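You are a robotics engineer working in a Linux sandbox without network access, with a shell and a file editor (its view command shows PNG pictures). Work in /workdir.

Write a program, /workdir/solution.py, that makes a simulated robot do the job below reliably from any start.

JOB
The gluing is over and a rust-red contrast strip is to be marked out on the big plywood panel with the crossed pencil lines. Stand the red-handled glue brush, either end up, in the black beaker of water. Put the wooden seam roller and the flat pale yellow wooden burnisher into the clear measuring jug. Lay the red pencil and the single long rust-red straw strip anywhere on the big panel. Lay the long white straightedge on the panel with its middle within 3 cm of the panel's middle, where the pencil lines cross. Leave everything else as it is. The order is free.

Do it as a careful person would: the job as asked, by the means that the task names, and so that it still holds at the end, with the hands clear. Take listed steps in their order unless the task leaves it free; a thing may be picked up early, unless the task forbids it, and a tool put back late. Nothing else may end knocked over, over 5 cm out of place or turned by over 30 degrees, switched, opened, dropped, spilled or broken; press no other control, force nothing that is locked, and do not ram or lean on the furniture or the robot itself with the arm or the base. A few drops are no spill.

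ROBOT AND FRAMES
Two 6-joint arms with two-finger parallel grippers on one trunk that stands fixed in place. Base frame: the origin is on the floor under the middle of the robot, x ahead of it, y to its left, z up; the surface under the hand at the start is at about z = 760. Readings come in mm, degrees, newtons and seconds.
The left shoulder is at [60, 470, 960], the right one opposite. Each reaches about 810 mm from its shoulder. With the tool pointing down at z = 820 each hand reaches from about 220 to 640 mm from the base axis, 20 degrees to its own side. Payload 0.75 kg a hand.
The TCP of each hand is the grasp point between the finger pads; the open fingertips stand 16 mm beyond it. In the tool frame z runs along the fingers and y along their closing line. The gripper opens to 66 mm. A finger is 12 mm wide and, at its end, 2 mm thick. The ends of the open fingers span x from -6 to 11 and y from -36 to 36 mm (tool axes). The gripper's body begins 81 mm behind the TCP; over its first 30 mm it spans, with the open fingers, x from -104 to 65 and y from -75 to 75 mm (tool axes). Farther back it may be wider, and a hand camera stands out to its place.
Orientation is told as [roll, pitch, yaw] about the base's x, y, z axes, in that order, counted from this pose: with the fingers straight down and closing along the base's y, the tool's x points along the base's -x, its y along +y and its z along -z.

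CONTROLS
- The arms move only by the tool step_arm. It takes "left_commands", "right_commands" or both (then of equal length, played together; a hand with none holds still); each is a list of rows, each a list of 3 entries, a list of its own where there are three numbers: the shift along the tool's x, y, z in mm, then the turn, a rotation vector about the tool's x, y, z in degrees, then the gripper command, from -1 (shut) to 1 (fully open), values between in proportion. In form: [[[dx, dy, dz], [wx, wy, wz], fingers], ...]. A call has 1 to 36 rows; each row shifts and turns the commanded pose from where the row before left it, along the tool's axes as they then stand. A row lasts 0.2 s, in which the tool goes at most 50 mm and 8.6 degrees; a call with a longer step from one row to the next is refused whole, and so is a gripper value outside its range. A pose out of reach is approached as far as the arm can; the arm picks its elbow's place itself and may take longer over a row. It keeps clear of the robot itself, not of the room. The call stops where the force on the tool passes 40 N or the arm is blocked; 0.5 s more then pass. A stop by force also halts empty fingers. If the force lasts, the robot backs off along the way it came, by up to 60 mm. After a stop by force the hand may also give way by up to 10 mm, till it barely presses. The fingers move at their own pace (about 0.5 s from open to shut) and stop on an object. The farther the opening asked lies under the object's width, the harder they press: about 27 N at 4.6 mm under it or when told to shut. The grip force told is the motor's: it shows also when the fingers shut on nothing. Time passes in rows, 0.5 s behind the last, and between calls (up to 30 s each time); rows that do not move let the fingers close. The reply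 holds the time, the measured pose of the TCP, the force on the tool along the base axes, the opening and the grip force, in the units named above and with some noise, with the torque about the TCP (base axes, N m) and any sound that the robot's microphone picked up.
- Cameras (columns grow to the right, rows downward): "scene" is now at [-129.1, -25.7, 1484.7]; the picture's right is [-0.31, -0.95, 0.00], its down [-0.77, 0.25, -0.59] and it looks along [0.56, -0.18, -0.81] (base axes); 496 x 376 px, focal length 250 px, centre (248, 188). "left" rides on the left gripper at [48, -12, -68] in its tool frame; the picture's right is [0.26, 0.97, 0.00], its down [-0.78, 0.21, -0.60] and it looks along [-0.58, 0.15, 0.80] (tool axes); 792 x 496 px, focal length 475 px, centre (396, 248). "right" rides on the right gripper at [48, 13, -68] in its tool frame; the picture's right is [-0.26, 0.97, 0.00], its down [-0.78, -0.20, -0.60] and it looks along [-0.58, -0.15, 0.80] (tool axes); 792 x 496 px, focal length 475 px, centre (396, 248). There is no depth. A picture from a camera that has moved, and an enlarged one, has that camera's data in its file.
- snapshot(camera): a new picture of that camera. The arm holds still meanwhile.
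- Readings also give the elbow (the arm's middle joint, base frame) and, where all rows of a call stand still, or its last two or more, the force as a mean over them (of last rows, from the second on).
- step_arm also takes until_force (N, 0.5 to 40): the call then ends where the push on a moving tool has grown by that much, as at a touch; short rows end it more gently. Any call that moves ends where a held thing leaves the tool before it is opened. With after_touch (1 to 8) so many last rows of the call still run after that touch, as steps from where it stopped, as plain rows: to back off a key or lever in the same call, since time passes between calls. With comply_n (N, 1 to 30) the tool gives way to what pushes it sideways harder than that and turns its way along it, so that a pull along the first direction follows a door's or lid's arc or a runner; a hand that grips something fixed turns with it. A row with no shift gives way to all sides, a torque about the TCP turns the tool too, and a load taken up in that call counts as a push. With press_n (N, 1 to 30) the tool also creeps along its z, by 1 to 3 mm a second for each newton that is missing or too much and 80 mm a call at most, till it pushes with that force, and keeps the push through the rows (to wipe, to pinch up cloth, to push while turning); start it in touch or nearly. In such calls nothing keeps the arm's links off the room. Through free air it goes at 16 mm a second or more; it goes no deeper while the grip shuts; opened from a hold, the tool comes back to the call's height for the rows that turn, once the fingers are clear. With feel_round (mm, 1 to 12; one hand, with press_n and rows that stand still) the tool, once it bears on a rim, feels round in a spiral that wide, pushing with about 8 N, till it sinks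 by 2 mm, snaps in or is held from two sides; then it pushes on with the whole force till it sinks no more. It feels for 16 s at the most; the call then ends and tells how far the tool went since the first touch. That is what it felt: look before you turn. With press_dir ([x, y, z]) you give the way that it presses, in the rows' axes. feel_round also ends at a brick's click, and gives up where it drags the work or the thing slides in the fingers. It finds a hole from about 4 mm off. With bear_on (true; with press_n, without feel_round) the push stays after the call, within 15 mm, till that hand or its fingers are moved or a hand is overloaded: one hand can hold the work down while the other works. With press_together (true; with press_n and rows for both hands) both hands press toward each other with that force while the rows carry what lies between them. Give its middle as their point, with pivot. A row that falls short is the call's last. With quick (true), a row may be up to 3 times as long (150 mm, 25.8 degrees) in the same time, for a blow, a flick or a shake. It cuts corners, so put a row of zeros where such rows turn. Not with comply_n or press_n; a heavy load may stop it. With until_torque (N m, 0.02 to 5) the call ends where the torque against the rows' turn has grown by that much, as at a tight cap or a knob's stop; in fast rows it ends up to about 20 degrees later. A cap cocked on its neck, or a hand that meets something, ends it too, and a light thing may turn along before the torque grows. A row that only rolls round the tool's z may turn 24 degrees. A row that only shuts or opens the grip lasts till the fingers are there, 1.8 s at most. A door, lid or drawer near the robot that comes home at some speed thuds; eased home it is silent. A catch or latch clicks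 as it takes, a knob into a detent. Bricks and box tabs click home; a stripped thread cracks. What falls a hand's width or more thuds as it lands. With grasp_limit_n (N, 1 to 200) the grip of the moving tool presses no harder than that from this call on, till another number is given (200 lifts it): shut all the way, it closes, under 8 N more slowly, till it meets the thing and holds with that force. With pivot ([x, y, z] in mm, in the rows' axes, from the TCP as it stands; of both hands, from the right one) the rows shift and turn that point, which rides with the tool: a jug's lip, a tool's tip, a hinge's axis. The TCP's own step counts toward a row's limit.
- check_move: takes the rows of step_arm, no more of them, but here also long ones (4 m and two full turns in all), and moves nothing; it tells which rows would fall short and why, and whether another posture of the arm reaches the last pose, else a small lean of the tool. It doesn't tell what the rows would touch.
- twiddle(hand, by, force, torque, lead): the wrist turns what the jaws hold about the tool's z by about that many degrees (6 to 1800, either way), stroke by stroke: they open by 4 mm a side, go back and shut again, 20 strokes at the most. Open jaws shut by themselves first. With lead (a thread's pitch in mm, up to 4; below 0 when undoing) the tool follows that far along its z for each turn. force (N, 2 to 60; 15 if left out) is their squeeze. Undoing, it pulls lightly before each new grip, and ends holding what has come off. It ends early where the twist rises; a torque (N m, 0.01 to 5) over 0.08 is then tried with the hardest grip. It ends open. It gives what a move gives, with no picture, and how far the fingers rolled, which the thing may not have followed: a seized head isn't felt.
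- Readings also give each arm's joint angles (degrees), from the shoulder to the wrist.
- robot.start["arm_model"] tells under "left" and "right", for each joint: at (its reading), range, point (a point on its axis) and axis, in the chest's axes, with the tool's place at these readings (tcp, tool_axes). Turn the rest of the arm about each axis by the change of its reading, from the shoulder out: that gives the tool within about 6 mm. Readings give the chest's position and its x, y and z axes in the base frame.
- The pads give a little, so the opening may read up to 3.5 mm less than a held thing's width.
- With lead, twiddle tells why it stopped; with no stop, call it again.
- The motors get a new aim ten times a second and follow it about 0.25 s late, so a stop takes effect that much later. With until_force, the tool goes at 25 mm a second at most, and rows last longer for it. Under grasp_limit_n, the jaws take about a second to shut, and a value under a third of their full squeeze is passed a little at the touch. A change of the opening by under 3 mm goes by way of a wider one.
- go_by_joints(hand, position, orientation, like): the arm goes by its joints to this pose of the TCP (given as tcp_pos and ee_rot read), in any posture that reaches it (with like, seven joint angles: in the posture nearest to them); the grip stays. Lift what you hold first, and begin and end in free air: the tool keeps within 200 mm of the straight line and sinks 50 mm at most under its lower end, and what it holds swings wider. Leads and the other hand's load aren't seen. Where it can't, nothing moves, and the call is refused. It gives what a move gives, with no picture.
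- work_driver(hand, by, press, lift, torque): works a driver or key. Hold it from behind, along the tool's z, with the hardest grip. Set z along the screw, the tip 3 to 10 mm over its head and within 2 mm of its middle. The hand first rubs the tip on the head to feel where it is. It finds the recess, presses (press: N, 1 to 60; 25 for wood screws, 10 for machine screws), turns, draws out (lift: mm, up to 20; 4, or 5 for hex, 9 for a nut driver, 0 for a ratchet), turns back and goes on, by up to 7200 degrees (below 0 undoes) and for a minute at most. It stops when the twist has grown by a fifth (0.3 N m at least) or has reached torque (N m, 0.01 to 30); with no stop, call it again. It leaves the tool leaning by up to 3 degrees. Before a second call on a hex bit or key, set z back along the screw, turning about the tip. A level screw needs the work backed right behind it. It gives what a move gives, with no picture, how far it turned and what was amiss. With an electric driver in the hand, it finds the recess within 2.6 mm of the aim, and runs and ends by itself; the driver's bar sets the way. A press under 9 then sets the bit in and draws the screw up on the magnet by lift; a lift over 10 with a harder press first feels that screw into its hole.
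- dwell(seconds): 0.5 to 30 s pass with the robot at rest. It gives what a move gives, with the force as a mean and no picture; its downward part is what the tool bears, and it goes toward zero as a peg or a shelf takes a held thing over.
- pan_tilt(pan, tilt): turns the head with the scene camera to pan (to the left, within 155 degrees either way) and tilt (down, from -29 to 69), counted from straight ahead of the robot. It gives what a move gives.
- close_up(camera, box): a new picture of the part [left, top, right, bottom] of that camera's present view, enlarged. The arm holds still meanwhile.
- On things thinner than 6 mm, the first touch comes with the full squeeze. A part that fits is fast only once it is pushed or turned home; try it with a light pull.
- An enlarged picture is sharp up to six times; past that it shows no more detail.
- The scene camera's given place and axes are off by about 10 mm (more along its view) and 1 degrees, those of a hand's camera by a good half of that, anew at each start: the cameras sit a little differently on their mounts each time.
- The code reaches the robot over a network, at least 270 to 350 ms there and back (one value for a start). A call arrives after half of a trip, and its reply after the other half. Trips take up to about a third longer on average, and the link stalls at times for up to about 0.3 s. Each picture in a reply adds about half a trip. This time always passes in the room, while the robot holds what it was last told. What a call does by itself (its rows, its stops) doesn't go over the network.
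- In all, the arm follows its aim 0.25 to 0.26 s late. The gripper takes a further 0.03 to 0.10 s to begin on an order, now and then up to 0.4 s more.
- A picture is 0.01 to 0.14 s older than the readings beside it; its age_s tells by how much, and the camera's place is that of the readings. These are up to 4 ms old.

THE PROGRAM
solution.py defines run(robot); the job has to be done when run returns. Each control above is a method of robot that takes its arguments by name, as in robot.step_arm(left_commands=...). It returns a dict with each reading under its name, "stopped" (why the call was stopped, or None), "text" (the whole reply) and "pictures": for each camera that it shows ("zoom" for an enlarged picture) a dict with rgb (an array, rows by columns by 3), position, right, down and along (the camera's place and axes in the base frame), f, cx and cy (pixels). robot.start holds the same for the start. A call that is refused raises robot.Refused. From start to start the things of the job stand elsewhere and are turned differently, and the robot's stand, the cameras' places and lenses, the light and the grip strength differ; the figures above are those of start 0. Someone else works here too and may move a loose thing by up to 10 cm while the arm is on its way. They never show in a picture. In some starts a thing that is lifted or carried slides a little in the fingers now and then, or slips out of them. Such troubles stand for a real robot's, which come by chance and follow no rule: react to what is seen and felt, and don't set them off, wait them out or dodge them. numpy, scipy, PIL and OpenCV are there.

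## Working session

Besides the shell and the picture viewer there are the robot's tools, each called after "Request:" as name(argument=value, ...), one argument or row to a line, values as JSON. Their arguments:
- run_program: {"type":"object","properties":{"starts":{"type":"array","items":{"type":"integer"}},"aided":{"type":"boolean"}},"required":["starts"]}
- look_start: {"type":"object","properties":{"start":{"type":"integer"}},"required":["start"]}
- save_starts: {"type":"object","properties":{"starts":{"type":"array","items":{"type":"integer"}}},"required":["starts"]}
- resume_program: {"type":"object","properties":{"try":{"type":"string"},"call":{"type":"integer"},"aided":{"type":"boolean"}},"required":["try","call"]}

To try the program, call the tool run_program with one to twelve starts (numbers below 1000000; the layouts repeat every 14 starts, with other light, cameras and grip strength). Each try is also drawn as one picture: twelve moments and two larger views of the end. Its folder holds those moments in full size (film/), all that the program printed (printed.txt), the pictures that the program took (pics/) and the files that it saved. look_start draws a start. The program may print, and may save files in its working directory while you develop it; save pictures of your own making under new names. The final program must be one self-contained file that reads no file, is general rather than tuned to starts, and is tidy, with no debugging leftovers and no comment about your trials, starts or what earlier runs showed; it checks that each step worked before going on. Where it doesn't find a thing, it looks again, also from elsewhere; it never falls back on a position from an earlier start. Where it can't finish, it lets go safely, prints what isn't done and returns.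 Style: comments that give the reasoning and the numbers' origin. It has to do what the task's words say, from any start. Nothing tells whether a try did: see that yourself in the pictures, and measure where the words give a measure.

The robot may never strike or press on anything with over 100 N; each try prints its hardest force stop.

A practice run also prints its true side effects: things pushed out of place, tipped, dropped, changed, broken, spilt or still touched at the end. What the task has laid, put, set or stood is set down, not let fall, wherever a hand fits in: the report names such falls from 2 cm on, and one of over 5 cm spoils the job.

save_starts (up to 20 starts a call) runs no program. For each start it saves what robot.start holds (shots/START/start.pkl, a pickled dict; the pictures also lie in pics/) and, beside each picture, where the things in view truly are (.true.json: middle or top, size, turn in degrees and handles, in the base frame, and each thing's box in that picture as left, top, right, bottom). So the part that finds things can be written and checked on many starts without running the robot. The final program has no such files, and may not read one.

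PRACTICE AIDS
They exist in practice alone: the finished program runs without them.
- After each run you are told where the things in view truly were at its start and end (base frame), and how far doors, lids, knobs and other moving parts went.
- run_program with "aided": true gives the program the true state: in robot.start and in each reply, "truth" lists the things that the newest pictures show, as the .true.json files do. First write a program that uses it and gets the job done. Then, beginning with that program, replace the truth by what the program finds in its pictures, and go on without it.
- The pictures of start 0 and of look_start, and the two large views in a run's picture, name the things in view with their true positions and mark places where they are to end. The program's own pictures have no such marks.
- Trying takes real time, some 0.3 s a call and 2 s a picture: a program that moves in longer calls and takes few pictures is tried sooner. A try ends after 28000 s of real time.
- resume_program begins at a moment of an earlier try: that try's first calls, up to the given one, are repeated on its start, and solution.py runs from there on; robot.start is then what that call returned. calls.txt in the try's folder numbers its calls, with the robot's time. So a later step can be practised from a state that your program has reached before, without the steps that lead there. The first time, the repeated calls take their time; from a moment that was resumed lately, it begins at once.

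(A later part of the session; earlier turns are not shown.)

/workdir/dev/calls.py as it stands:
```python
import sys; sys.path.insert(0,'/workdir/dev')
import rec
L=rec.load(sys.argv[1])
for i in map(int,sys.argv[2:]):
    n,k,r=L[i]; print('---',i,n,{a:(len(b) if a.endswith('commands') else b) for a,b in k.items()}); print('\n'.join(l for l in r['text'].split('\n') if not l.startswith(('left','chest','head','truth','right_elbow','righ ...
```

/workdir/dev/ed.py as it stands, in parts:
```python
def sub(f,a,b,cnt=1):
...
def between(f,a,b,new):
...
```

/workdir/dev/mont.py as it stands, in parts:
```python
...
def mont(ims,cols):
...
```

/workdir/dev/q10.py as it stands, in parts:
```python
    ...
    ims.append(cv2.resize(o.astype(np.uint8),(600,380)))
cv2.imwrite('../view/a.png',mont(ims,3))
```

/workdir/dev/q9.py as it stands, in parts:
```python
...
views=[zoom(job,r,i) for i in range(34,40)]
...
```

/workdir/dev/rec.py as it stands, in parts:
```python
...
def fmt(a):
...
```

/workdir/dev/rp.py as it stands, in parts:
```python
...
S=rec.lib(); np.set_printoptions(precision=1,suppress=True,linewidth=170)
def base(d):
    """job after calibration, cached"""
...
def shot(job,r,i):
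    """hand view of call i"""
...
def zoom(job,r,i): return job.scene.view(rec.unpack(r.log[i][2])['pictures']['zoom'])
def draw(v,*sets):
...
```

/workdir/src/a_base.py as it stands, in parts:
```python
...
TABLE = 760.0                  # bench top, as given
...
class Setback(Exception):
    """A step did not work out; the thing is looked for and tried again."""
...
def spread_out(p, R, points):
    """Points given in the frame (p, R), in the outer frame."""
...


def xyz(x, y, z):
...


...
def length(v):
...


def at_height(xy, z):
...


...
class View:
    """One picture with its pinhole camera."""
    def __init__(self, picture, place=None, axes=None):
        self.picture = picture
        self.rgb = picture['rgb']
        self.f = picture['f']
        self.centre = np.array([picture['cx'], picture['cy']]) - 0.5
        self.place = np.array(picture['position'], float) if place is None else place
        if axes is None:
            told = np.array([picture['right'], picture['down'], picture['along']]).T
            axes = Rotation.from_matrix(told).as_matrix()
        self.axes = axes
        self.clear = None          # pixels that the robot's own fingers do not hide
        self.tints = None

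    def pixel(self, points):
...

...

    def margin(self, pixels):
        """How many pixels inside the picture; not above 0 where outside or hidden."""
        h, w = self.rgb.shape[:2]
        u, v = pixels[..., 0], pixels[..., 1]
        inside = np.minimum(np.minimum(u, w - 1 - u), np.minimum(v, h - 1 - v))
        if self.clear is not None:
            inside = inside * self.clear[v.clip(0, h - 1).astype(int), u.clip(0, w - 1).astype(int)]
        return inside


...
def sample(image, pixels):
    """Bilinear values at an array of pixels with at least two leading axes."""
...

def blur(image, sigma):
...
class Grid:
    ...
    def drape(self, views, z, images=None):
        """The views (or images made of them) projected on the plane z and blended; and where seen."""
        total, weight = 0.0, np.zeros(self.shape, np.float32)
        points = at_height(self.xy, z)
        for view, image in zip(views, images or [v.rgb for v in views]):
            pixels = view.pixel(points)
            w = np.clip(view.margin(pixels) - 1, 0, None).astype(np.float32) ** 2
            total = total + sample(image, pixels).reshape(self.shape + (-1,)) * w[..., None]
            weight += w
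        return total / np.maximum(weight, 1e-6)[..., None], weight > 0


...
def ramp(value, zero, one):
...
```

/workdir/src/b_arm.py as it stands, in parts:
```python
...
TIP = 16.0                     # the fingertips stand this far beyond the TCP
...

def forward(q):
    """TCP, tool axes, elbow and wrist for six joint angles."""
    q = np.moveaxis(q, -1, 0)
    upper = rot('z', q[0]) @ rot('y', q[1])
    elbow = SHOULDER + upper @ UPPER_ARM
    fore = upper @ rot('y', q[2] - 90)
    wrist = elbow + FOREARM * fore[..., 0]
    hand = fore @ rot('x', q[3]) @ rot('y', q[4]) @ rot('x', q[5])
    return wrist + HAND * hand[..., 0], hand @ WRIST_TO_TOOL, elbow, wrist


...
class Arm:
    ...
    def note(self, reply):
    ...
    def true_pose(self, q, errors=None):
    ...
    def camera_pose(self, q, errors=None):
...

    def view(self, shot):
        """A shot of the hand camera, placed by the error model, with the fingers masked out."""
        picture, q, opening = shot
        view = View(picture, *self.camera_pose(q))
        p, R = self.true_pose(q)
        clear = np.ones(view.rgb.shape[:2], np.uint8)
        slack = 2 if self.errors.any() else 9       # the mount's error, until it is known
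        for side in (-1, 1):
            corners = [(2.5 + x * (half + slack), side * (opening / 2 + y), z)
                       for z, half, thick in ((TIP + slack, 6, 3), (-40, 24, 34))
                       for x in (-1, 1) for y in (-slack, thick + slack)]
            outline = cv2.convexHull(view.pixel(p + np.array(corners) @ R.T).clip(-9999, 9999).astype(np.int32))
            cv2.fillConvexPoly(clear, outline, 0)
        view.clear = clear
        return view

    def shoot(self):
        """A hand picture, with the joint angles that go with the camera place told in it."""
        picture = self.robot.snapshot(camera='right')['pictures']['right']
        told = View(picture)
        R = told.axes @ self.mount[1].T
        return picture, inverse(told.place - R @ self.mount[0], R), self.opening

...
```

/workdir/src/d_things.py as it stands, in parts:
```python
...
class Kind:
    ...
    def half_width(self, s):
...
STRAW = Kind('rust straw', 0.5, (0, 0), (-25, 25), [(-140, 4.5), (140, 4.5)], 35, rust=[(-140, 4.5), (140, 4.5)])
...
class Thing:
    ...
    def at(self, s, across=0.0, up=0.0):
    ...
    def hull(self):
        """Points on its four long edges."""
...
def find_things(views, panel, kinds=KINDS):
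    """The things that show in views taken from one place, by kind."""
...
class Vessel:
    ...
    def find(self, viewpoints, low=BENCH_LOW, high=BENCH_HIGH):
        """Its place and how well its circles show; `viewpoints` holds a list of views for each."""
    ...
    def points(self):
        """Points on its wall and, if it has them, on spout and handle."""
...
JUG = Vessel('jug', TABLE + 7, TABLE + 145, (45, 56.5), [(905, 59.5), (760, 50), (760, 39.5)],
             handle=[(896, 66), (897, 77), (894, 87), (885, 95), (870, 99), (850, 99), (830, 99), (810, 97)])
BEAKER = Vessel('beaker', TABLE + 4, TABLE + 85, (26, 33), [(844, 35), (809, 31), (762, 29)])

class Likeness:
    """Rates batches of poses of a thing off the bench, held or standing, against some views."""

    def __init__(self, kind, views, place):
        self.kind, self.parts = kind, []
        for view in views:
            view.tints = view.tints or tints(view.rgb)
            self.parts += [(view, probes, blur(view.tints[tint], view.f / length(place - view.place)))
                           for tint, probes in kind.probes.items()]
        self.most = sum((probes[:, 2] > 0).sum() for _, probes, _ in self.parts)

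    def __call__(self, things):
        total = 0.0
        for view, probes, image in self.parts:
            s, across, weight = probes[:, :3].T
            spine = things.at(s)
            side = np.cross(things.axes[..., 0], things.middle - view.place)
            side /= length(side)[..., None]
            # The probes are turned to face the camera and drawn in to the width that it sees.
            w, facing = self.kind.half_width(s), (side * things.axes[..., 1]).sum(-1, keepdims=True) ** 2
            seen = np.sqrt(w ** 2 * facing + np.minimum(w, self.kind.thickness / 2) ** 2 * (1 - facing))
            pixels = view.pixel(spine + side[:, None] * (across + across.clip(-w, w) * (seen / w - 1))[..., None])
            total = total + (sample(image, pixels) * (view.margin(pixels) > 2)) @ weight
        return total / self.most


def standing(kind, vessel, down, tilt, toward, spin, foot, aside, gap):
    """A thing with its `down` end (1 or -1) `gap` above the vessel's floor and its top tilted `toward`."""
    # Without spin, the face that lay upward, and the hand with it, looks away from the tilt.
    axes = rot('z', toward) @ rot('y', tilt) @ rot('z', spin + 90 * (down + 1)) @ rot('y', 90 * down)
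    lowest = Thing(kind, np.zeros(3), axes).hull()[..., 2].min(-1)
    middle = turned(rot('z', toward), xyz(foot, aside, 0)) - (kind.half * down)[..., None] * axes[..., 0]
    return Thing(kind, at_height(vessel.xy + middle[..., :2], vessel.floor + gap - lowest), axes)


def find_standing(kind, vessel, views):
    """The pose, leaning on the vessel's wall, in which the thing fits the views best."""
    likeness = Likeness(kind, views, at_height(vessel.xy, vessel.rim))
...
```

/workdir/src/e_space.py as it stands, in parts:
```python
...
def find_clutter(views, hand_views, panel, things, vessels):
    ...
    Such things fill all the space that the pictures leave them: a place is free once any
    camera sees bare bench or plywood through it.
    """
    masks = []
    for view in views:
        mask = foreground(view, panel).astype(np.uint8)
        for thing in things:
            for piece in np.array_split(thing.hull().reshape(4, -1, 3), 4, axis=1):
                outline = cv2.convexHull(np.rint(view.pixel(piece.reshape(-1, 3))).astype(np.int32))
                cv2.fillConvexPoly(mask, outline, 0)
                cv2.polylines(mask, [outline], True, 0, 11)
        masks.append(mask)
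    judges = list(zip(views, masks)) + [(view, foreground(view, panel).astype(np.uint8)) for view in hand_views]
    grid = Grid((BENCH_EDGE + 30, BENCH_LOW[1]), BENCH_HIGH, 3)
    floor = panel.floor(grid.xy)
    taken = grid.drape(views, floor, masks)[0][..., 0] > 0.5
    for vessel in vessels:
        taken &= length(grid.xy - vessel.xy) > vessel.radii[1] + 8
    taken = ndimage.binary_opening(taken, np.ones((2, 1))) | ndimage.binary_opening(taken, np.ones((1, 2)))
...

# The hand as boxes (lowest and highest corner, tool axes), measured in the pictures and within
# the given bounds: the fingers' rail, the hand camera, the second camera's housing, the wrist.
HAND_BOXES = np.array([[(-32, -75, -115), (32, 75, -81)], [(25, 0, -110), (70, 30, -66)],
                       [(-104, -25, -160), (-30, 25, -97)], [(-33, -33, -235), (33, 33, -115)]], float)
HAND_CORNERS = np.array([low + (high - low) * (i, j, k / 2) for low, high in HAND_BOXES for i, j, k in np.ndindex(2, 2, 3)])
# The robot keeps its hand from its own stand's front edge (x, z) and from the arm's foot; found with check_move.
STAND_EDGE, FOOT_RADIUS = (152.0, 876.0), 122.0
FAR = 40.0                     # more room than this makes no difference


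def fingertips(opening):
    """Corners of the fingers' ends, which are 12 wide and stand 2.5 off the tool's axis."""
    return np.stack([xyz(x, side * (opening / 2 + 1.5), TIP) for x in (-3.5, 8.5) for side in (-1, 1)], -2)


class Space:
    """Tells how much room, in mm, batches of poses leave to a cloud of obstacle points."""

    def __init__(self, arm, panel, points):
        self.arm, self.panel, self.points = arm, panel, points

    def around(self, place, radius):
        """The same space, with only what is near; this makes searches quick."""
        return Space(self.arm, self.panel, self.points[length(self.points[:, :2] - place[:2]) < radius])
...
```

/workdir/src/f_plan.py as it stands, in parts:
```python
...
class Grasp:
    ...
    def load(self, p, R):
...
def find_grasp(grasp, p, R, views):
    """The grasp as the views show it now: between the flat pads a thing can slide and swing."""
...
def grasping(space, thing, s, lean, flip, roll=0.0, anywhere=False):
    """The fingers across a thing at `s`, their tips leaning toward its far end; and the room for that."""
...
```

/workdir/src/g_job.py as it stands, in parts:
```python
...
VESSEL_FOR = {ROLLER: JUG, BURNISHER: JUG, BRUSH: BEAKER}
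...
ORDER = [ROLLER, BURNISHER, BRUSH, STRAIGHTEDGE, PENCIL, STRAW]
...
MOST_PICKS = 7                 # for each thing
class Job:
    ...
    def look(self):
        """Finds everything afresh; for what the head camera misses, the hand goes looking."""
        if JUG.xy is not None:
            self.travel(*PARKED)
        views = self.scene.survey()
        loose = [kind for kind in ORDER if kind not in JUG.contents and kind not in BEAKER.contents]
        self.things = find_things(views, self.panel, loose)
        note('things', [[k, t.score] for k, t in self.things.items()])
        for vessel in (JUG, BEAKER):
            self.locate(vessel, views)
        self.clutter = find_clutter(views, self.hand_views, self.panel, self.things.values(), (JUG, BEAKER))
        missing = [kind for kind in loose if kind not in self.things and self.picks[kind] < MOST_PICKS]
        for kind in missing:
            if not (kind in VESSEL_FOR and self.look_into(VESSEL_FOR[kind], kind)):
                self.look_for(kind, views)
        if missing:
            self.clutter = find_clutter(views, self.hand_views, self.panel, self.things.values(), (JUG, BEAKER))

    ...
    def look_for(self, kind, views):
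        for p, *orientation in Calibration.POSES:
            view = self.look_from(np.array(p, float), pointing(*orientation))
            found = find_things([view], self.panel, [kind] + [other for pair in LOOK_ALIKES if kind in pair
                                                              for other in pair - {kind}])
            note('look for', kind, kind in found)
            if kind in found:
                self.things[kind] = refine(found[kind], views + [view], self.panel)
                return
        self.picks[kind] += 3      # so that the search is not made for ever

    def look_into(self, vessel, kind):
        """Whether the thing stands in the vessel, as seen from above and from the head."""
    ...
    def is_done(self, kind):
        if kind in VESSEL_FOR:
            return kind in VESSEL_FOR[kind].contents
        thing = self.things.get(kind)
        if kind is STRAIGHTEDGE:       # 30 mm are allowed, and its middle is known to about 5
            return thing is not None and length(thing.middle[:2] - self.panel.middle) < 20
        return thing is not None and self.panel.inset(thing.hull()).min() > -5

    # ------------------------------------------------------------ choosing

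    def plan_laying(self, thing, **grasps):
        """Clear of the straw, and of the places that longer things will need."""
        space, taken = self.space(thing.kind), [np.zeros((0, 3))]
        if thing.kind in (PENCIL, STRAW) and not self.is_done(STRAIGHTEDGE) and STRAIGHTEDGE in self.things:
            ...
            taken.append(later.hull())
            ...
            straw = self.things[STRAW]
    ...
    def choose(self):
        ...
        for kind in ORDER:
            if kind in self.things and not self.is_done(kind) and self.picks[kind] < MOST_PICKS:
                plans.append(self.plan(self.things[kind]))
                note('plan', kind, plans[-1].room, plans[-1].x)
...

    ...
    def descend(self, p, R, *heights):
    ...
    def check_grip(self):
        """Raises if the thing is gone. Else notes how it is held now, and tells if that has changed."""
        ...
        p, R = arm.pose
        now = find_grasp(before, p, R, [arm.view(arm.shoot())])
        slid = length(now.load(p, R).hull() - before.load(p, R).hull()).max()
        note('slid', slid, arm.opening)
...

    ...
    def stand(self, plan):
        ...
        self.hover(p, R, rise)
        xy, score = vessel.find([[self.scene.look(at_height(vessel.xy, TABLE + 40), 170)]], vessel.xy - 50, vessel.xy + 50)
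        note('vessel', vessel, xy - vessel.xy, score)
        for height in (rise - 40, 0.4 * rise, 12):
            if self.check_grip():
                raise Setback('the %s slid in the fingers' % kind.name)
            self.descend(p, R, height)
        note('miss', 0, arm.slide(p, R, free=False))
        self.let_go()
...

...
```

```bash
cd /workdir; cat dev/ed.py; python3 - <<'E'
import sys; sys.path.insert(0,'dev')
from ed import *
between('src/d_things.py','class Likeness:','def standing(','''class Likeness:
    """Rates batches of poses of a thing off the bench, held or standing, against some views.

    A thing in plain view scores about 1, and one that is not there about -0.5.
    """

    def __init__(self, kind, views, place):
        self.kind, self.parts = kind, []
        for view in views:
            # Under the hand and in a vessel it is dark, so these tests go by the colour's ratios alone.
            r, g, b = blur(view.rgb, 0.8).transpose(2, 0, 1)
            red = ramp((r - g) / (r + 12), 0.4, 0.55)
            wood = ramp((g - b) / (r + 25), 0.14, 0.22) * ramp((g - b) / np.maximum(r - b, 1), 0.33, 0.43)
            pixels_per_mm = view.f / length(place - view.place)
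            self.parts += [(view, probes, blur(red if tint == 'red' else wood, 0.8 * pixels_per_mm))
                           for tint, probes in kind.probes.items()]
        self.most = 0.65 * sum((probes[:, 2] > 0).sum() for _, probes, _ in self.parts)

    def __call__(self, things):
        total = 0.0
        for view, probes, image in self.parts:
            s, across, weight = probes[:, :3].T
            spine = things.at(s)
            normal = np.cross(things.axes[..., 0], things.middle - view.place)
            side = normal / length(normal)[..., None]
            # The probes are turned to face the camera and drawn in to the width that it sees.
            w, facing = self.kind.half_width(s), (side * things.axes[..., 1]).sum(-1, keepdims=True) ** 2
            seen = np.sqrt(w ** 2 * facing + np.minimum(w, self.kind.thickness / 2) ** 2 * (1 - facing))
            pixels = view.pixel(spine + side[:, None] * (across + across.clip(-w, w) * (seen / w - 1))[..., None])
            tinted = sample(image, pixels)
            # A part seen end-on covers few pixels, and counts the less for it.
            share = length(normal)[:, None] / length(spine - view.place) * (view.margin(pixels, False) > 2)
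            total = total + (np.where(weight > 0, tinted - 0.35, -0.5 * tinted) * share).sum(1)
        return total / self.most


''')
sub('src/a_base.py','def margin(self, pixels):','def margin(self, pixels, masked=True):')
sub('src/a_base.py','if self.clear is not None:','if masked and self.clear is not None:')
E
cd dev; python3 calls.py ../runs/010_start49 $(seq 48 68) | cut -c1-150; python3 q9.py
```

```text
def sub(f,a,b,cnt=1):
    s=open('/workdir/src/'+f).read(); assert a in s,(f,a); open('/workdir/src/'+f,'w').write(s.replace(a,b,cnt))
def between(f,a,b,new):
    s=open('/workdir/src/'+f).read(); i=s.index(a); j=s.index(b,i) if b else len(s); open('/workdir/src/'+f,'w').write(s[:i]+new+s[j:])
--- 48 step_arm {'right_commands': 2}
time: 89.8
right_tcp_pos: [381.6, -136.7, 788.8]
right_ee_rot: [0.7, -15.4, 124.2]
right_ft_force: [-1.6, -1.7, 6.2]
right_mean force: [0.45, -0.35, 6.24]
right_wrist_torque: [-0.01, -0.39, -0.04]
right_opening: 21.0
right_finger_force: 23.0
right joints allow a turn about the tool's z of: [270.0, -70.0]
--- 49 step_arm {'right_commands': 6}
time: 91.8
right_tcp_pos: [381.1, -137.1, 832.6]
right_ee_rot: [1.1, -15.4, 124.2]
right_ft_force: [-1.1, 0.3, -8.8]
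right_mean force: [-0.29, -0.05, -8.7]
right_wrist_torque: [0.28, -0.31, -0.13]
right_opening: 21.0
right_finger_force: 22.7
right joints allow a turn about the tool's z of: [270.0, -80.0]
--- 50 snapshot {'camera': 'right'}
taken
--- 51 close_up {'camera': 'scene', 'box': [201, 184, 280, 243]}
6.28 times; it has an f, cx and cy of its own
--- 52 step_arm {'right_commands': 25}
time: 99.0
right_tcp_pos: [398.0, 95.9, 1042.2]
right_ee_rot: [-2.0, 54.7, -165.0]
right_ft_force: [-4.5, -7.8, 1.5]
right_mean force: [-2.95, -5.92, 2.43]
right_wrist_torque: [-0.25, 0.26, -0.28]
right_opening: 21.1
right_finger_force: 22.8
right joints allow a turn about the tool's z of: [290.0, -60.0]
--- 53 step_arm {'right_commands': 3}
time: 100.5
right_tcp_pos: [398.0, 95.8, 1030.1]
right_ee_rot: [-1.8, 54.6, -164.9]
right_ft_force: [6.3, 19.0, 0.4]
right_mean force: [6.87, 20.9, 1.04]
right_wrist_torque: [-0.12, 0.21, -0.15]
right_opening: 21.1
right_finger_force: 22.6
right joints allow a turn about the tool's z of: [280.0, -60.0]
--- 54 snapshot {'camera': 'right'}
taken
--- 55 close_up {'camera': 'scene', 'box': [140, 159, 242, 236]}
4.86 times; it has an f, cx and cy of its own
--- 56 step_arm {'right_commands': 6}
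time: 103.5
right_tcp_pos: [398.4, 91.8, 985.7]
right_ee_rot: [-3.9, 55.7, -167.5]
right_ft_force: [8.8, 27.8, -0.3]
right_mean force: [8.87, 26.08, -0.6]
right_wrist_torque: [-0.27, 0.18, -0.37]
right_opening: 21.1
right_finger_force: 23.6
right joints allow a turn about the tool's z of: [270.0, -70.0]
--- 57 step_arm {'right_commands': 6}
time: 105.5
right_tcp_pos: [398.0, 92.9, 950.1]
right_ee_rot: [-5.0, 56.4, -168.1]
right_ft_force: [0.6, 3.4, 5.3]
right_mean force: [0.28, 2.98, 5.03]
right_wrist_torque: [-0.23, 0.12, -0.4]
right_opening: 21.1
right_finger_force: 22.9
right joints allow a turn about the tool's z of: [270.0, -80.0]
--- 58 step_arm {'right_commands': 6}
time: 107.6
right_tcp_pos: [398.8, 91.6, 912.5]
right_ee_rot: [-4.1, 56.5, -167.9]
right_ft_force: [0.8, 3.3, 4.6]
right_mean force: [0.53, 3.7, 4.62]
right_wrist_torque: [-0.25, 0.09, -0.41]
right_opening: 21.1
right_finger_force: 23.2
right joints allow a turn about the tool's z of: [260.0, -80.0]
--- 59 step_arm {'right_commands': 3}
time: 109.0
right_tcp_pos: [398.9, 91.3, 901.2]
right_ee_rot: [-4.1, 56.5, -167.8]
right_ft_force: [0.3, 3.5, 4.6]
right_mean force: [-0.03, 3.15, 4.86]
right_wrist_torque: [-0.26, 0.12, -0.42]
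right_opening: 21.1
right_finger_force: 22.6
right joints allow a turn about the tool's z of: [260.0, -80.0]
--- 60 snapshot {'camera': 'right'}
taken
--- 61 close_up {'camera': 'scene', 'box': [155, 175, 239, 239]}
5.88 times; it has an f, cx and cy of its own
--- 62 step_arm {'right_commands': 2}
time: 111.7
right_tcp_pos: [398.8, 91.3, 900.7]
right_ee_rot: [-3.9, 56.5, -167.5]
right_ft_force: [-3.3, -9.0, -0.4]
right_mean force: [-3.02, -10.11, -0.58]
right_wrist_torque: [0.14, 0.0, 0.27]
right_opening: 29.3
right_finger_force: 0.0
right joints allow a turn about the tool's z of: [260.0, -80.0]
--- 63 step_arm {'right_commands': 7}
time: 113.9
right_tcp_pos: [373.0, 81.2, 915.2]
right_ee_rot: [-3.0, 56.6, -166.7]
right_ft_force: [7.5, 20.9, -5.4]
right_mean force: [7.25, 20.86, -5.54]
right_wrist_torque: [0.21, 0.21, 0.37]
right_opening: 29.3
right_finger_force: 0.0
right joints allow a turn about the tool's z of: [260.0, -90.0]
--- 64 step_arm {'right_commands': 8}
time: 116.6
right_tcp_pos: [370.0, 83.6, 978.8]
right_ee_rot: [-3.2, 56.2, -166.9]
right_ft_force: [4.3, 15.6, -3.8]
right_mean force: [1.62, 1.83, -7.59]
right_wrist_torque: [-0.21, 0.03, -0.28]
right_opening: 29.3
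right_finger_force: 0.0
right joints allow a turn about the tool's z of: [270.0, -80.0]
--- 65 step_arm {'right_commands': 26}
time: 122.6
right_tcp_pos: [359.4, 36.7, 1056.1]
right_ee_rot: [1.2, -17.4, 61.8]
right_ft_force: [15.3, 25.4, 8.8]
right_mean force: [14.24, 24.39, 8.19]
right_wrist_torque: [-0.32, 0.05, 0.0]
right_opening: 29.3
right_finger_force: 0.1
right joints allow a turn about the tool's z of: [170.0, -170.0]
--- 66 snapshot {'camera': 'right'}
taken
--- 67 step_arm {'right_commands': 20}
time: 128.0
right_tcp_pos: [299.9, -527.0, 1074.8]
right_ee_rot: [2.8, 0.8, 0.5]
right_ft_force: [10.8, -1.0, 5.2]
right_mean force: [10.07, -2.23, 5.21]
right_wrist_torque: [0.07, 0.06, -0.04]
right_opening: 29.3
right_finger_force: 0.1
right joints allow a turn about the tool's z of: [190.0, -160.0]
--- 68 close_up {'camera': 'scene', 'box': [155, 175, 239, 239]}
5.88 times; it has an f, cx and cy of its own
held [-11.8 -1.2 -0.39 47] [0.62 0.24]
0.23505306243896484 106.70573401623088
held [0.49 -3.5 -1.6 46] [0.68 0.13]
0.22979164123535156 109.91879060330524
held [5.7 -3.2 -1.9 46] [0.69 0.13]
0.23104453086853027 112.27297856526891
held [6.2 -0.85 -0.65 2.4] [0.11 0.07]
0.2704744338989258 9.720482284184902
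held [4.9 0.50 0.25 0.45] [0.03 0.02]
0.25728511810302734 5.0069987623516985
held [4.3 0.39 0.24 0.31] [0.04 0.02]
0.25951170921325684 4.325682519354575
burnisher 0.4190138402351139 [ 27.3   4.2 847.1] 0.8045501708984375
glue brush 0.3269316862773601 [ 17.2  32.6 850.9] 0.9716346263885498
seam roller 0.27796170984163127 [ 22.3   1.8 853.9] 0.9405746459960938
55 [-0.9 -0.3] 0.46018457
61 [-31.6 -22.7] 0.1483676
92 [ 0.1 -0.1] 0.41123828Traceback (most recent call last):
  File "<stdin>", line 3, in <module>
  File "/workdir/dev/ed.py", line 4, in between
    s=open('/workdir/src/'+f).read(); i=s.index(a); j=s.index(b,i) if b else len(s); open('/workdir/src/'+f,'w').write(s[:i]+new+s[j:])
      ~~~~^^^^^^^^^^^^^^^^^^^
FileNotFoundError: [Errno 2] No such file or directory: '/workdir/src/src/d_things.py'
```

View /workdir/view/a.png

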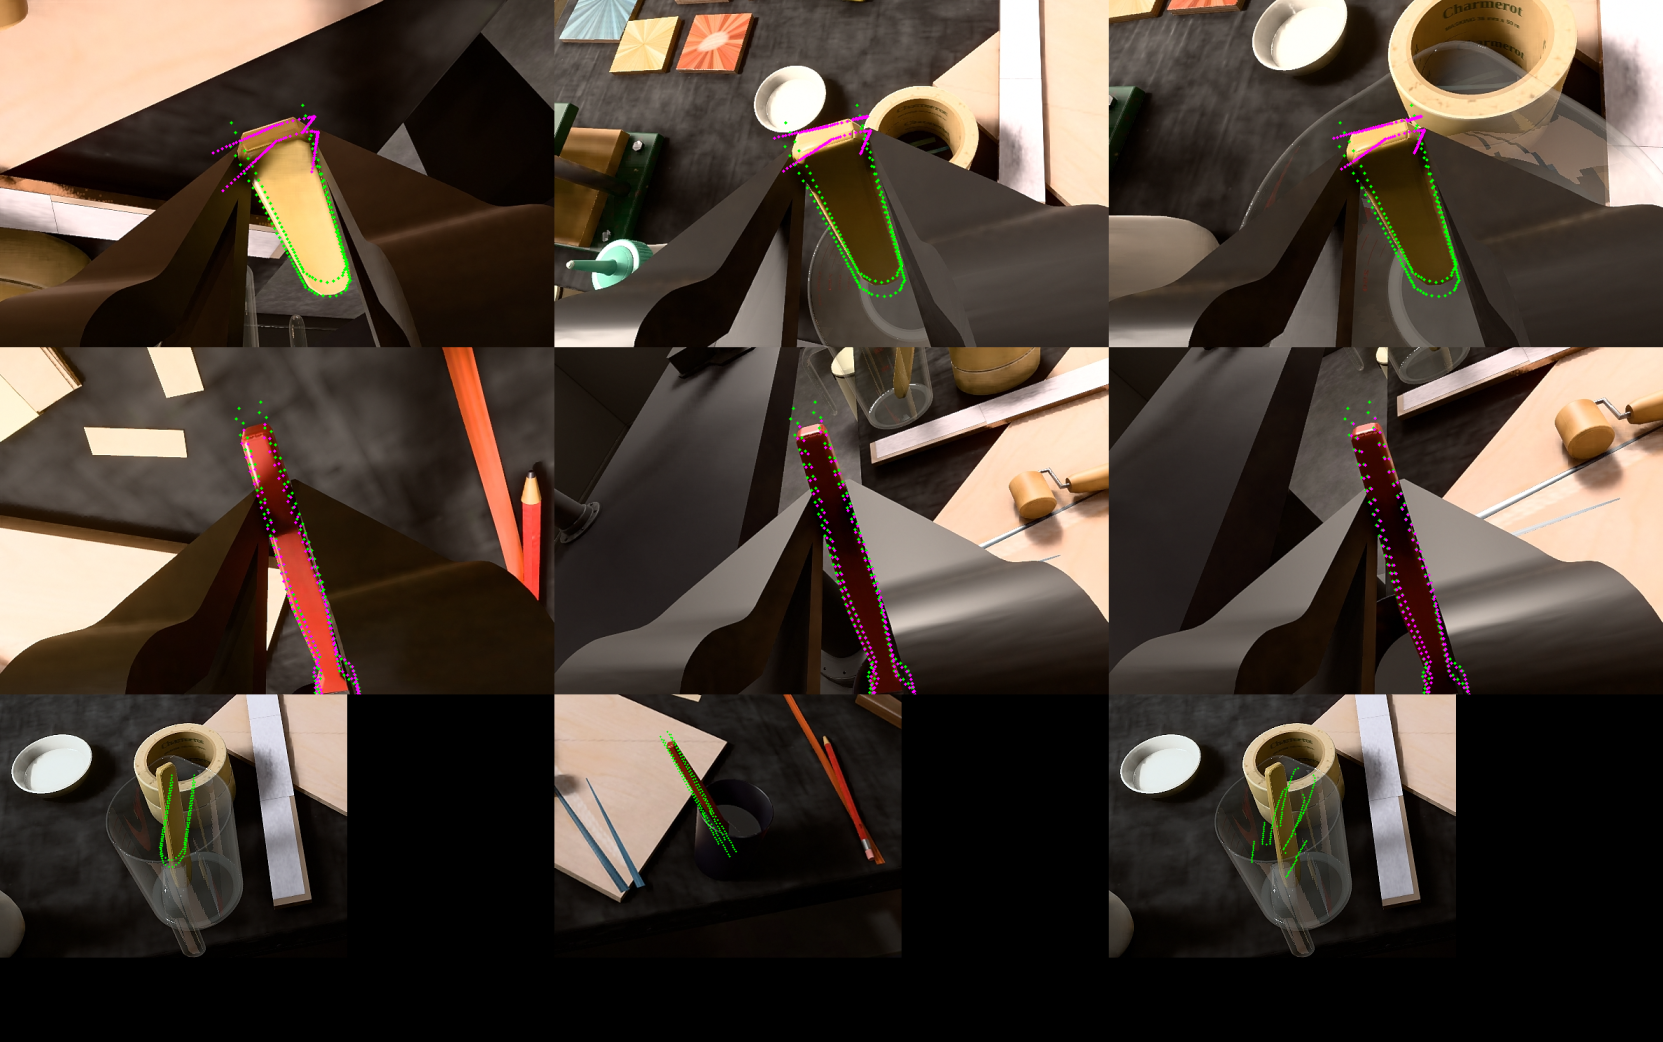

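```bash
cd /workdir; python3 - <<'E'
import sys; sys.path.insert(0,'dev')
from ed import *
between('d_things.py','class Likeness:','def standing(','''class Likeness:
    """Rates batches of poses of a thing off the bench, held or standing, against some views.

    A thing in plain view scores nearly 1, and one that is not there below 0.
    """

    def __init__(self, kind, views, place):
        self.kind, self.parts = kind, []
        for view in views:
            # Under the hand and in a vessel it is dark, so these tests go by the colour's ratios alone.
            r, g, b = blur(view.rgb, 0.8).transpose(2, 0, 1)
            red = ramp((r - g) / (r + 12), 0.4, 0.55)
            wood = ramp((g - b) / (r + 25), 0.14, 0.22) * ramp((g - b) / np.maximum(r - b, 1), 0.33, 0.43)
            pixels_per_mm = view.f / length(place - view.place)
            self.parts += [(view, probes, blur(red if tint == 'red' else wood, 0.8 * pixels_per_mm))
                           for tint, probes in kind.probes.items()]
        self.most = 0.65 * sum((probes[:, 2] > 0).sum() for _, probes, _ in self.parts)

    def __call__(self, things):
        total = 0.0
        for view, probes, image in self.parts:
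            s, across, weight = probes[:, :3].T
            spine = things.at(s)
            normal = np.cross(things.axes[..., 0], things.middle - view.place)
            side = normal / length(normal)[..., None]
            # The probes are turned to face the camera and drawn in to the width that it sees.
            w, facing = self.kind.half_width(s), (side * things.axes[..., 1]).sum(-1, keepdims=True) ** 2
            seen = np.sqrt(w ** 2 * facing + np.minimum(w, self.kind.thickness / 2) ** 2 * (1 - facing))
            pixels = view.pixel(spine + side[:, None] * (across + across.clip(-w, w) * (seen / w - 1))[..., None])
            tinted = sample(image, pixels)
            # A part seen end-on covers few pixels, and counts the less for it.
            share = length(normal)[:, None] / length(spine - view.place) * (view.margin(pixels, False) > 2)
            total = total + (np.where(weight > 0, tinted - 0.35, -0.5 * tinted) * share).sum(1)
        return total / self.most


''')
sub('a_base.py','def margin(self, pixels):','def margin(self, pixels, masked=True):')
sub('a_base.py','if self.clear is not None:','if masked and self.clear is not None:')
E
cd dev; cat > q9.py <<'E'
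from rp import *
import time
S.note=lambda *a: print(*[rec.fmt(v) for v in a])
job,r=base('../runs/010_start49')
views=[zoom(job,r,i) for i in range(34,40)]
F=S.find_things(views,job.panel)
for V in (S.JUG,S.BEAKER): V.xy=V.find([views])[0]
sp=S.Space(job.arm,job.panel,np.zeros((0,3))); job.arm.caution=0
ims=[]
for k,a,calls in ((S.BURNISHER,(-61,17*1,-1),(50,54,60)),(S.BRUSH,(-61,0.,-1),(86,91,97))):
    g=S.grasping(sp,F[k],*map(np.float64,a))[0]
    for i in calls:
        v=shot(job,r,i); z=zoom(job,r,i+1); p,R=job.arm.true_pose(v.q)
        for vs in ([v],[v,z]):
            g2=S.find_grasp(g,p,R,vs); print('   ',S.length(g2.load(p,R).hull()-g.load(p,R).hull()).max())
        ims.append(draw(z,g.load(p,R).hull(),g2.load(p,R).hull()))
for k,V,a,b in ((S.BURNISHER,S.JUG,66,68),(S.BRUSH,S.BEAKER,103,105),(S.ROLLER,S.JUG,66,68)):
    vs=[shot(job,r,a),zoom(job,r,b)]; t=time.time(); T=S.find_standing(k,V,vs); print(k.name,T.score,T.middle-S.at_height(V.xy,0),time.time()-t)
    ims.append(draw(vs[1],T.hull()))
cv2.imwrite('../view/a.png',mont(ims,3))
E
python3 q9.py
```

```text
held [2.6 -2.2 0.49 -1.6] [0.32 0.30]
    3.768819167277062
held [2.5 -0.70 0.14 -0.18] [0.52 0.50]
    2.6786360774311375
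held [0.36 -2.7 -0.34 0.66] [0.34 0.30]
    4.315169523817025
held [-5.9 -1.7 -0.11 0.56] [-0.02 -0.06]
    6.707319110687194
held [2.5 -2.3 0.08 0.91] [0.34 0.30]
    5.1803854520866475
held [2.1 -1.5 0.05 1.4] [0.03 0.01]
    5.342875989013627
held [6.2 -4.7 -0.57 -3.4] [0.48 0.37]
    9.230491725505555
held [4.4 0.23 -0.01 -0.96] [0.50 0.45]
    5.280221532983331
held [8.2 -3.4 -0.98 -2.3] [0.49 0.37]
    9.608769899917935
held [6.0 1.3 -0.32 0.06] [0.47 0.35]
    6.122215501907136
held [8.4 -5.0 -1.3 -3.1] [0.49 0.36]
    10.955419783301569
held [5.5 1.5 -0.34 -0.55] [0.40 0.29]
    6.3170629967980965
burnisher 0.3508724526087665 [ 30.6   7.  841.5] 1.4079382419586182
glue brush 0.38757057189939614 [ 11.6  24.8 845.1] 1.6582517623901367
seam roller 0.2985937876999893 [ 44.3   9.2 853.1] 1.1438806056976318
```

View /workdir/view/a.png

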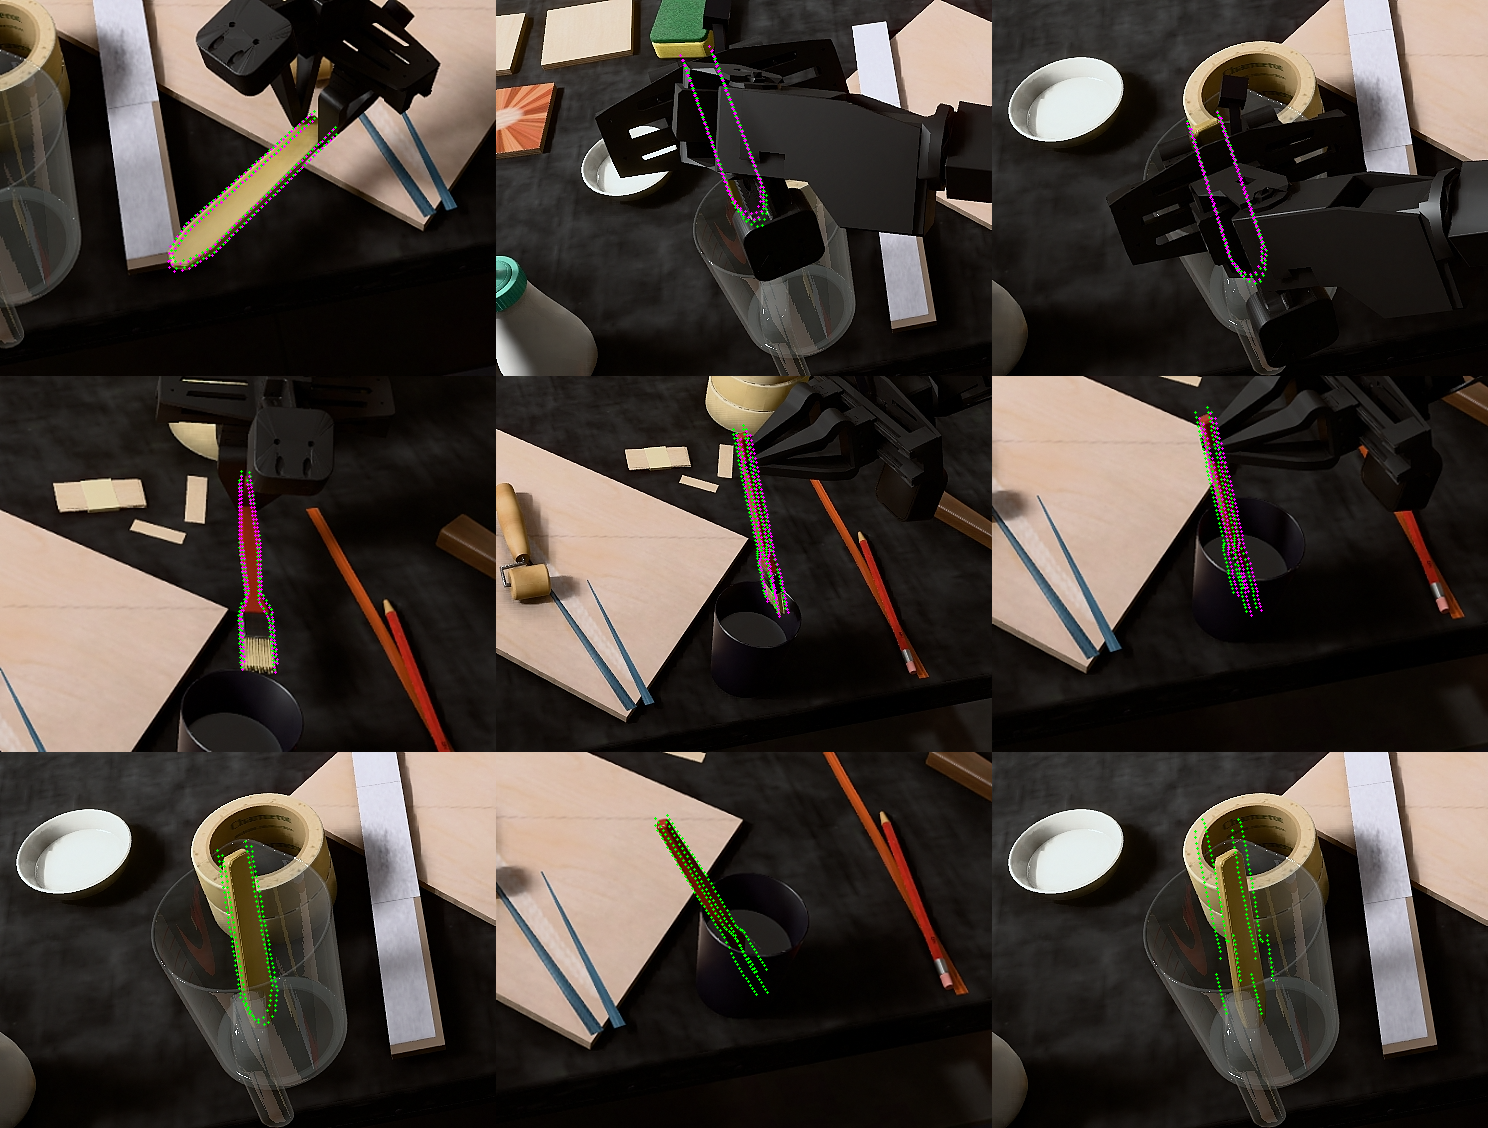

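```bash
cd /workdir; python3 - <<'E'
import sys; sys.path.insert(0,'dev')
from ed import *
sub('a_base.py','def margin(self, pixels, masked=True):','def margin(self, pixels):')
sub('a_base.py','''        if masked and self.clear is not None:
            inside = inside * self.clear[v.clip(0, h - 1).astype(int), u.clip(0, w - 1).astype(int)]
        return inside
''','''        return inside * self.clear[v.clip(0, h - 1).astype(int), u.clip(0, w - 1).astype(int)]

    def outline(self, points):
        return cv2.convexHull(np.rint(self.pixel(points.reshape(-1, 3)).clip(-9999, 9999)).astype(np.int32))

    def hide(self, points):
        """Leaves out the part of the picture that a convex body with these corners covers."""
        cv2.fillConvexPoly(self.clear, self.outline(points), 0)
''')
sub('a_base.py',"        self.clear = None          # pixels that the robot's own fingers do not hide\n","        self.clear = np.ones(self.rgb.shape[:2], np.uint8)\n")
sub('d_things.py','view.margin(pixels, False)','view.margin(pixels)')
between('b_arm.py','    def view(self, shot):','    def shoot(self):','''    def view(self, shot, masked=True):
        """A shot of the hand camera, placed by the error model, with the fingers masked out."""
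        picture, q, opening = shot
        view = View(picture, *self.camera_pose(q))
        slack = 2 if self.errors.any() else 9       # the mount's error, until it is known
        for corners in finger_corners(opening, slack) if masked else ():
            view.hide(spread_out(*self.true_pose(q), corners))
        return view

    def hide_from(self, view):
        """Masks the hand and the forearm out of a view of the scene camera."""
        for corners in list(HAND_CORNERS.reshape(4, -1, 3)) + finger_corners(self.opening, 1):
            view.hide(spread_out(*self.pose, corners))
        joints = np.array(forward(self.q + self.errors[:6])[2:]) + self.errors[12:15]
        view.hide(joints[:, None] + 45 * np.r_[np.eye(3), -np.eye(3)])
        return view

''')
sub('b_arm.py','''

def forward(q):''','''# The hand as boxes (lowest and highest corner, tool axes), measured in the pictures and within
# the given bounds: the fingers' rail, the hand camera, the second camera's housing, the wrist.
HAND_BOXES = np.array([[(-32, -75, -115), (32, 75, -81)], [(25, 0, -110), (70, 30, -66)],
                       [(-104, -25, -160), (-30, 25, -97)], [(-33, -33, -235), (33, 33, -115)]], float)
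HAND_CORNERS = np.array([low + (high - low) * (i, j, k / 2) for low, high in HAND_BOXES for i, j, k in np.ndindex(2, 2, 3)])


def finger_corners(opening, slack):
    """The two fingers as wedges, as far up as the hand camera sees them."""
    return [np.array([(2.5 + x * (half + slack), side * (opening / 2 + y), z)
                      for z, half, thick in ((TIP + slack, 6, 3), (-40, 24, 34))
                      for x in (-1, 1) for y in (-slack, thick + slack)]) for side in (-1, 1)]


def fingertips(opening):
    """Corners of the fingers' ends, which are 12 wide and stand 2.5 off the tool's axis."""
    return np.stack([xyz(x, side * (opening / 2 + 1.5), TIP) for x in (-3.5, 8.5) for side in (-1, 1)], -2)


def forward(q):''')
between('e_space.py','# The hand as boxes','# The robot keeps its hand','')
between('e_space.py','def fingertips(opening):','class Space:','')
sub('e_space.py','''                outline = cv2.convexHull(np.rint(view.pixel(piece.reshape(-1, 3))).astype(np.int32))
                cv2.fillConvexPoly(mask, outline, 0)
                cv2.polylines(mask, [outline], True, 0, 11)''','''                cv2.fillConvexPoly(mask, view.outline(piece), 0)
                cv2.polylines(mask, [view.outline(piece)], True, 0, 11)''')
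# job
sub('g_job.py','''        loose = [kind for kind in ORDER if kind not in JUG.contents and kind not in BEAKER.contents]
''','''        loose = [kind for kind in ORDER if kind not in (*JUG.contents, *BEAKER.contents, self.held and self.held.kind)]
''')
sub('g_job.py','''        for kind in missing:
            if not (kind in VESSEL_FOR and self.look_into(VESSEL_FOR[kind], kind)):
                self.look_for(kind, views)
        if missing:
''','''        if missing and not self.held:
            for kind in missing:
                if not self.look_for(kind, views) and kind in VESSEL_FOR:
                    self.look_into(VESSEL_FOR[kind], kind)
''')
sub('g_job.py','''                return
        self.picks[kind] += 3''','''                return True
        self.picks[kind] += 3''')
sub('g_job.py','''        now = find_grasp(before, p, R, [arm.view(arm.shoot())])
''','''        views = [arm.view(arm.shoot(), masked=False), arm.hide_from(self.scene.look(before.load(p, R).middle, 130))]
        now = find_grasp(before, p, R, views)
''')
sub('g_job.py','''        xy, score = vessel.find([[self.scene.look(at_height(vessel.xy, TABLE + 40), 170)]], vessel.xy - 50, vessel.xy + 50)
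        note('vessel', vessel, xy - vessel.xy, score)
        for height in (rise - 40, 0.4 * rise, 12):
            if self.check_grip():
                raise Setback('the %s slid in the fingers' % kind.name)
            self.descend(p, R, height)
''','''        view = arm.hide_from(self.scene.look(at_height(vessel.xy, TABLE + 40), 170))
        xy, score = vessel.find([[view]], vessel.xy - 50, vessel.xy + 50)
        note('vessel', vessel, xy - vessel.xy, score)
        if self.check_grip():
            raise Setback('the %s slid in the fingers' % kind.name)
        self.descend(p, R, rise - 40, 0.4 * rise, 12)
''')
sub('g_job.py','''            if kind in self.things and not self.is_done(kind) and self.picks[kind] < MOST_PICKS:
''','''            if kind is STRAW and self.is_pinned(kind):
                continue
            if kind in self.things and not self.is_done(kind) and self.picks[kind] < MOST_PICKS:
''')
sub('g_job.py','''    # ------------------------------------------------------------ choosing
''','''    def is_pinned(self, kind):
        """Whether another thing lies on it."""
        others = [thing.hull() for other, thing in self.things.items() if other is not kind]
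        if kind not in self.things or not others:
            return False
        along, across, _ = np.abs((np.concatenate(others) - self.things[kind].middle) @ self.things[kind].axes).T
        return np.any((along < kind.half) & (across < kind.half_width(0)))

    # ------------------------------------------------------------ choosing
''')
E
grep -n "clear" src/*.py | grep -v '#' ; rm -f runs/*/job.pkl; cd dev; sed -i 's/v=shot(job,r,i); z=zoom(job,r,i+1); p,R=job.arm.true_pose(v.q)/v=shot(job,r,i); v.clear[:]=1; job.arm.q=v.q; job.arm.opening=v.opening; z=job.arm.hide_from(zoom(job,r,i+1)); z.rgb=z.rgb.copy(); p,R=job.arm.true_pose(v.q)/; s/        ims.append(draw(z,g.load/        z.rgb[z.clear==0,2]=90; ims.append(draw(z,g.load/' q9.py; python3 q9.py
```

```text
src/a_base.py:112:        self.clear = np.ones(self.rgb.shape[:2], np.uint8)
src/a_base.py:128:        return inside * self.clear[v.clip(0, h - 1).astype(int), u.clip(0, w - 1).astype(int)]
src/a_base.py:135:        cv2.fillConvexPoly(self.clear, self.outline(points), 0)
src/d_things.py:214:        """The clear handle hardly shows, but it is opposite the spout, and the rim shows as a light line."""
src/f_plan.py:95:    """To a place on the panel clear of the points `taken`, or for the straightedge to its middle.
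held [2.5 -2.2 0.54 -1.6] [0.32 0.30]
    3.7734095884527656
held [3.4 -1.4 -0.08 -0.51] [0.50 0.47]
    3.745890339193944
held [0.39 -2.8 -0.31 0.66] [0.34 0.30]
    4.433204333082238
held [-0.46 -1.9 -0.15 0.92] [0.17 0.15]
    4.130576279709418
held [2.5 -2.4 0.13 0.94] [0.34 0.29]
    5.280654448723125
held [1.3 -1.3 0.30 1.2] [0.20 0.17]
    4.419423345116383
held [6.1 -4.7 -0.51 -3.4] [0.48 0.37]
    9.104913992863409
held [4.9 -1.3 -0.25 -1.8] [0.47 0.41]
    6.122546519998486
held [8.1 -3.3 -0.92 -2.3] [0.49 0.37]
    9.465017231116718
held [5.9 0.83 -0.34 -0.25] [0.44 0.33]
    6.16068915247757
held [7.8 -3.9 -1.1 -2.6] [0.49 0.37]
    9.689439240105258
held [5.2 1.3 -0.21 -0.67] [0.36 0.26]
    6.078963132097236
burnisher 0.3561608509757681 [ 31.    7.4 840.4] 1.5906758308410645
glue brush 0.3718609318368095 [ 11.3  25.8 847.2] 1.2952790260314941
seam roller 0.2917096091939313 [ 35.4   7.2 851.2] 1.0784716606140137
```

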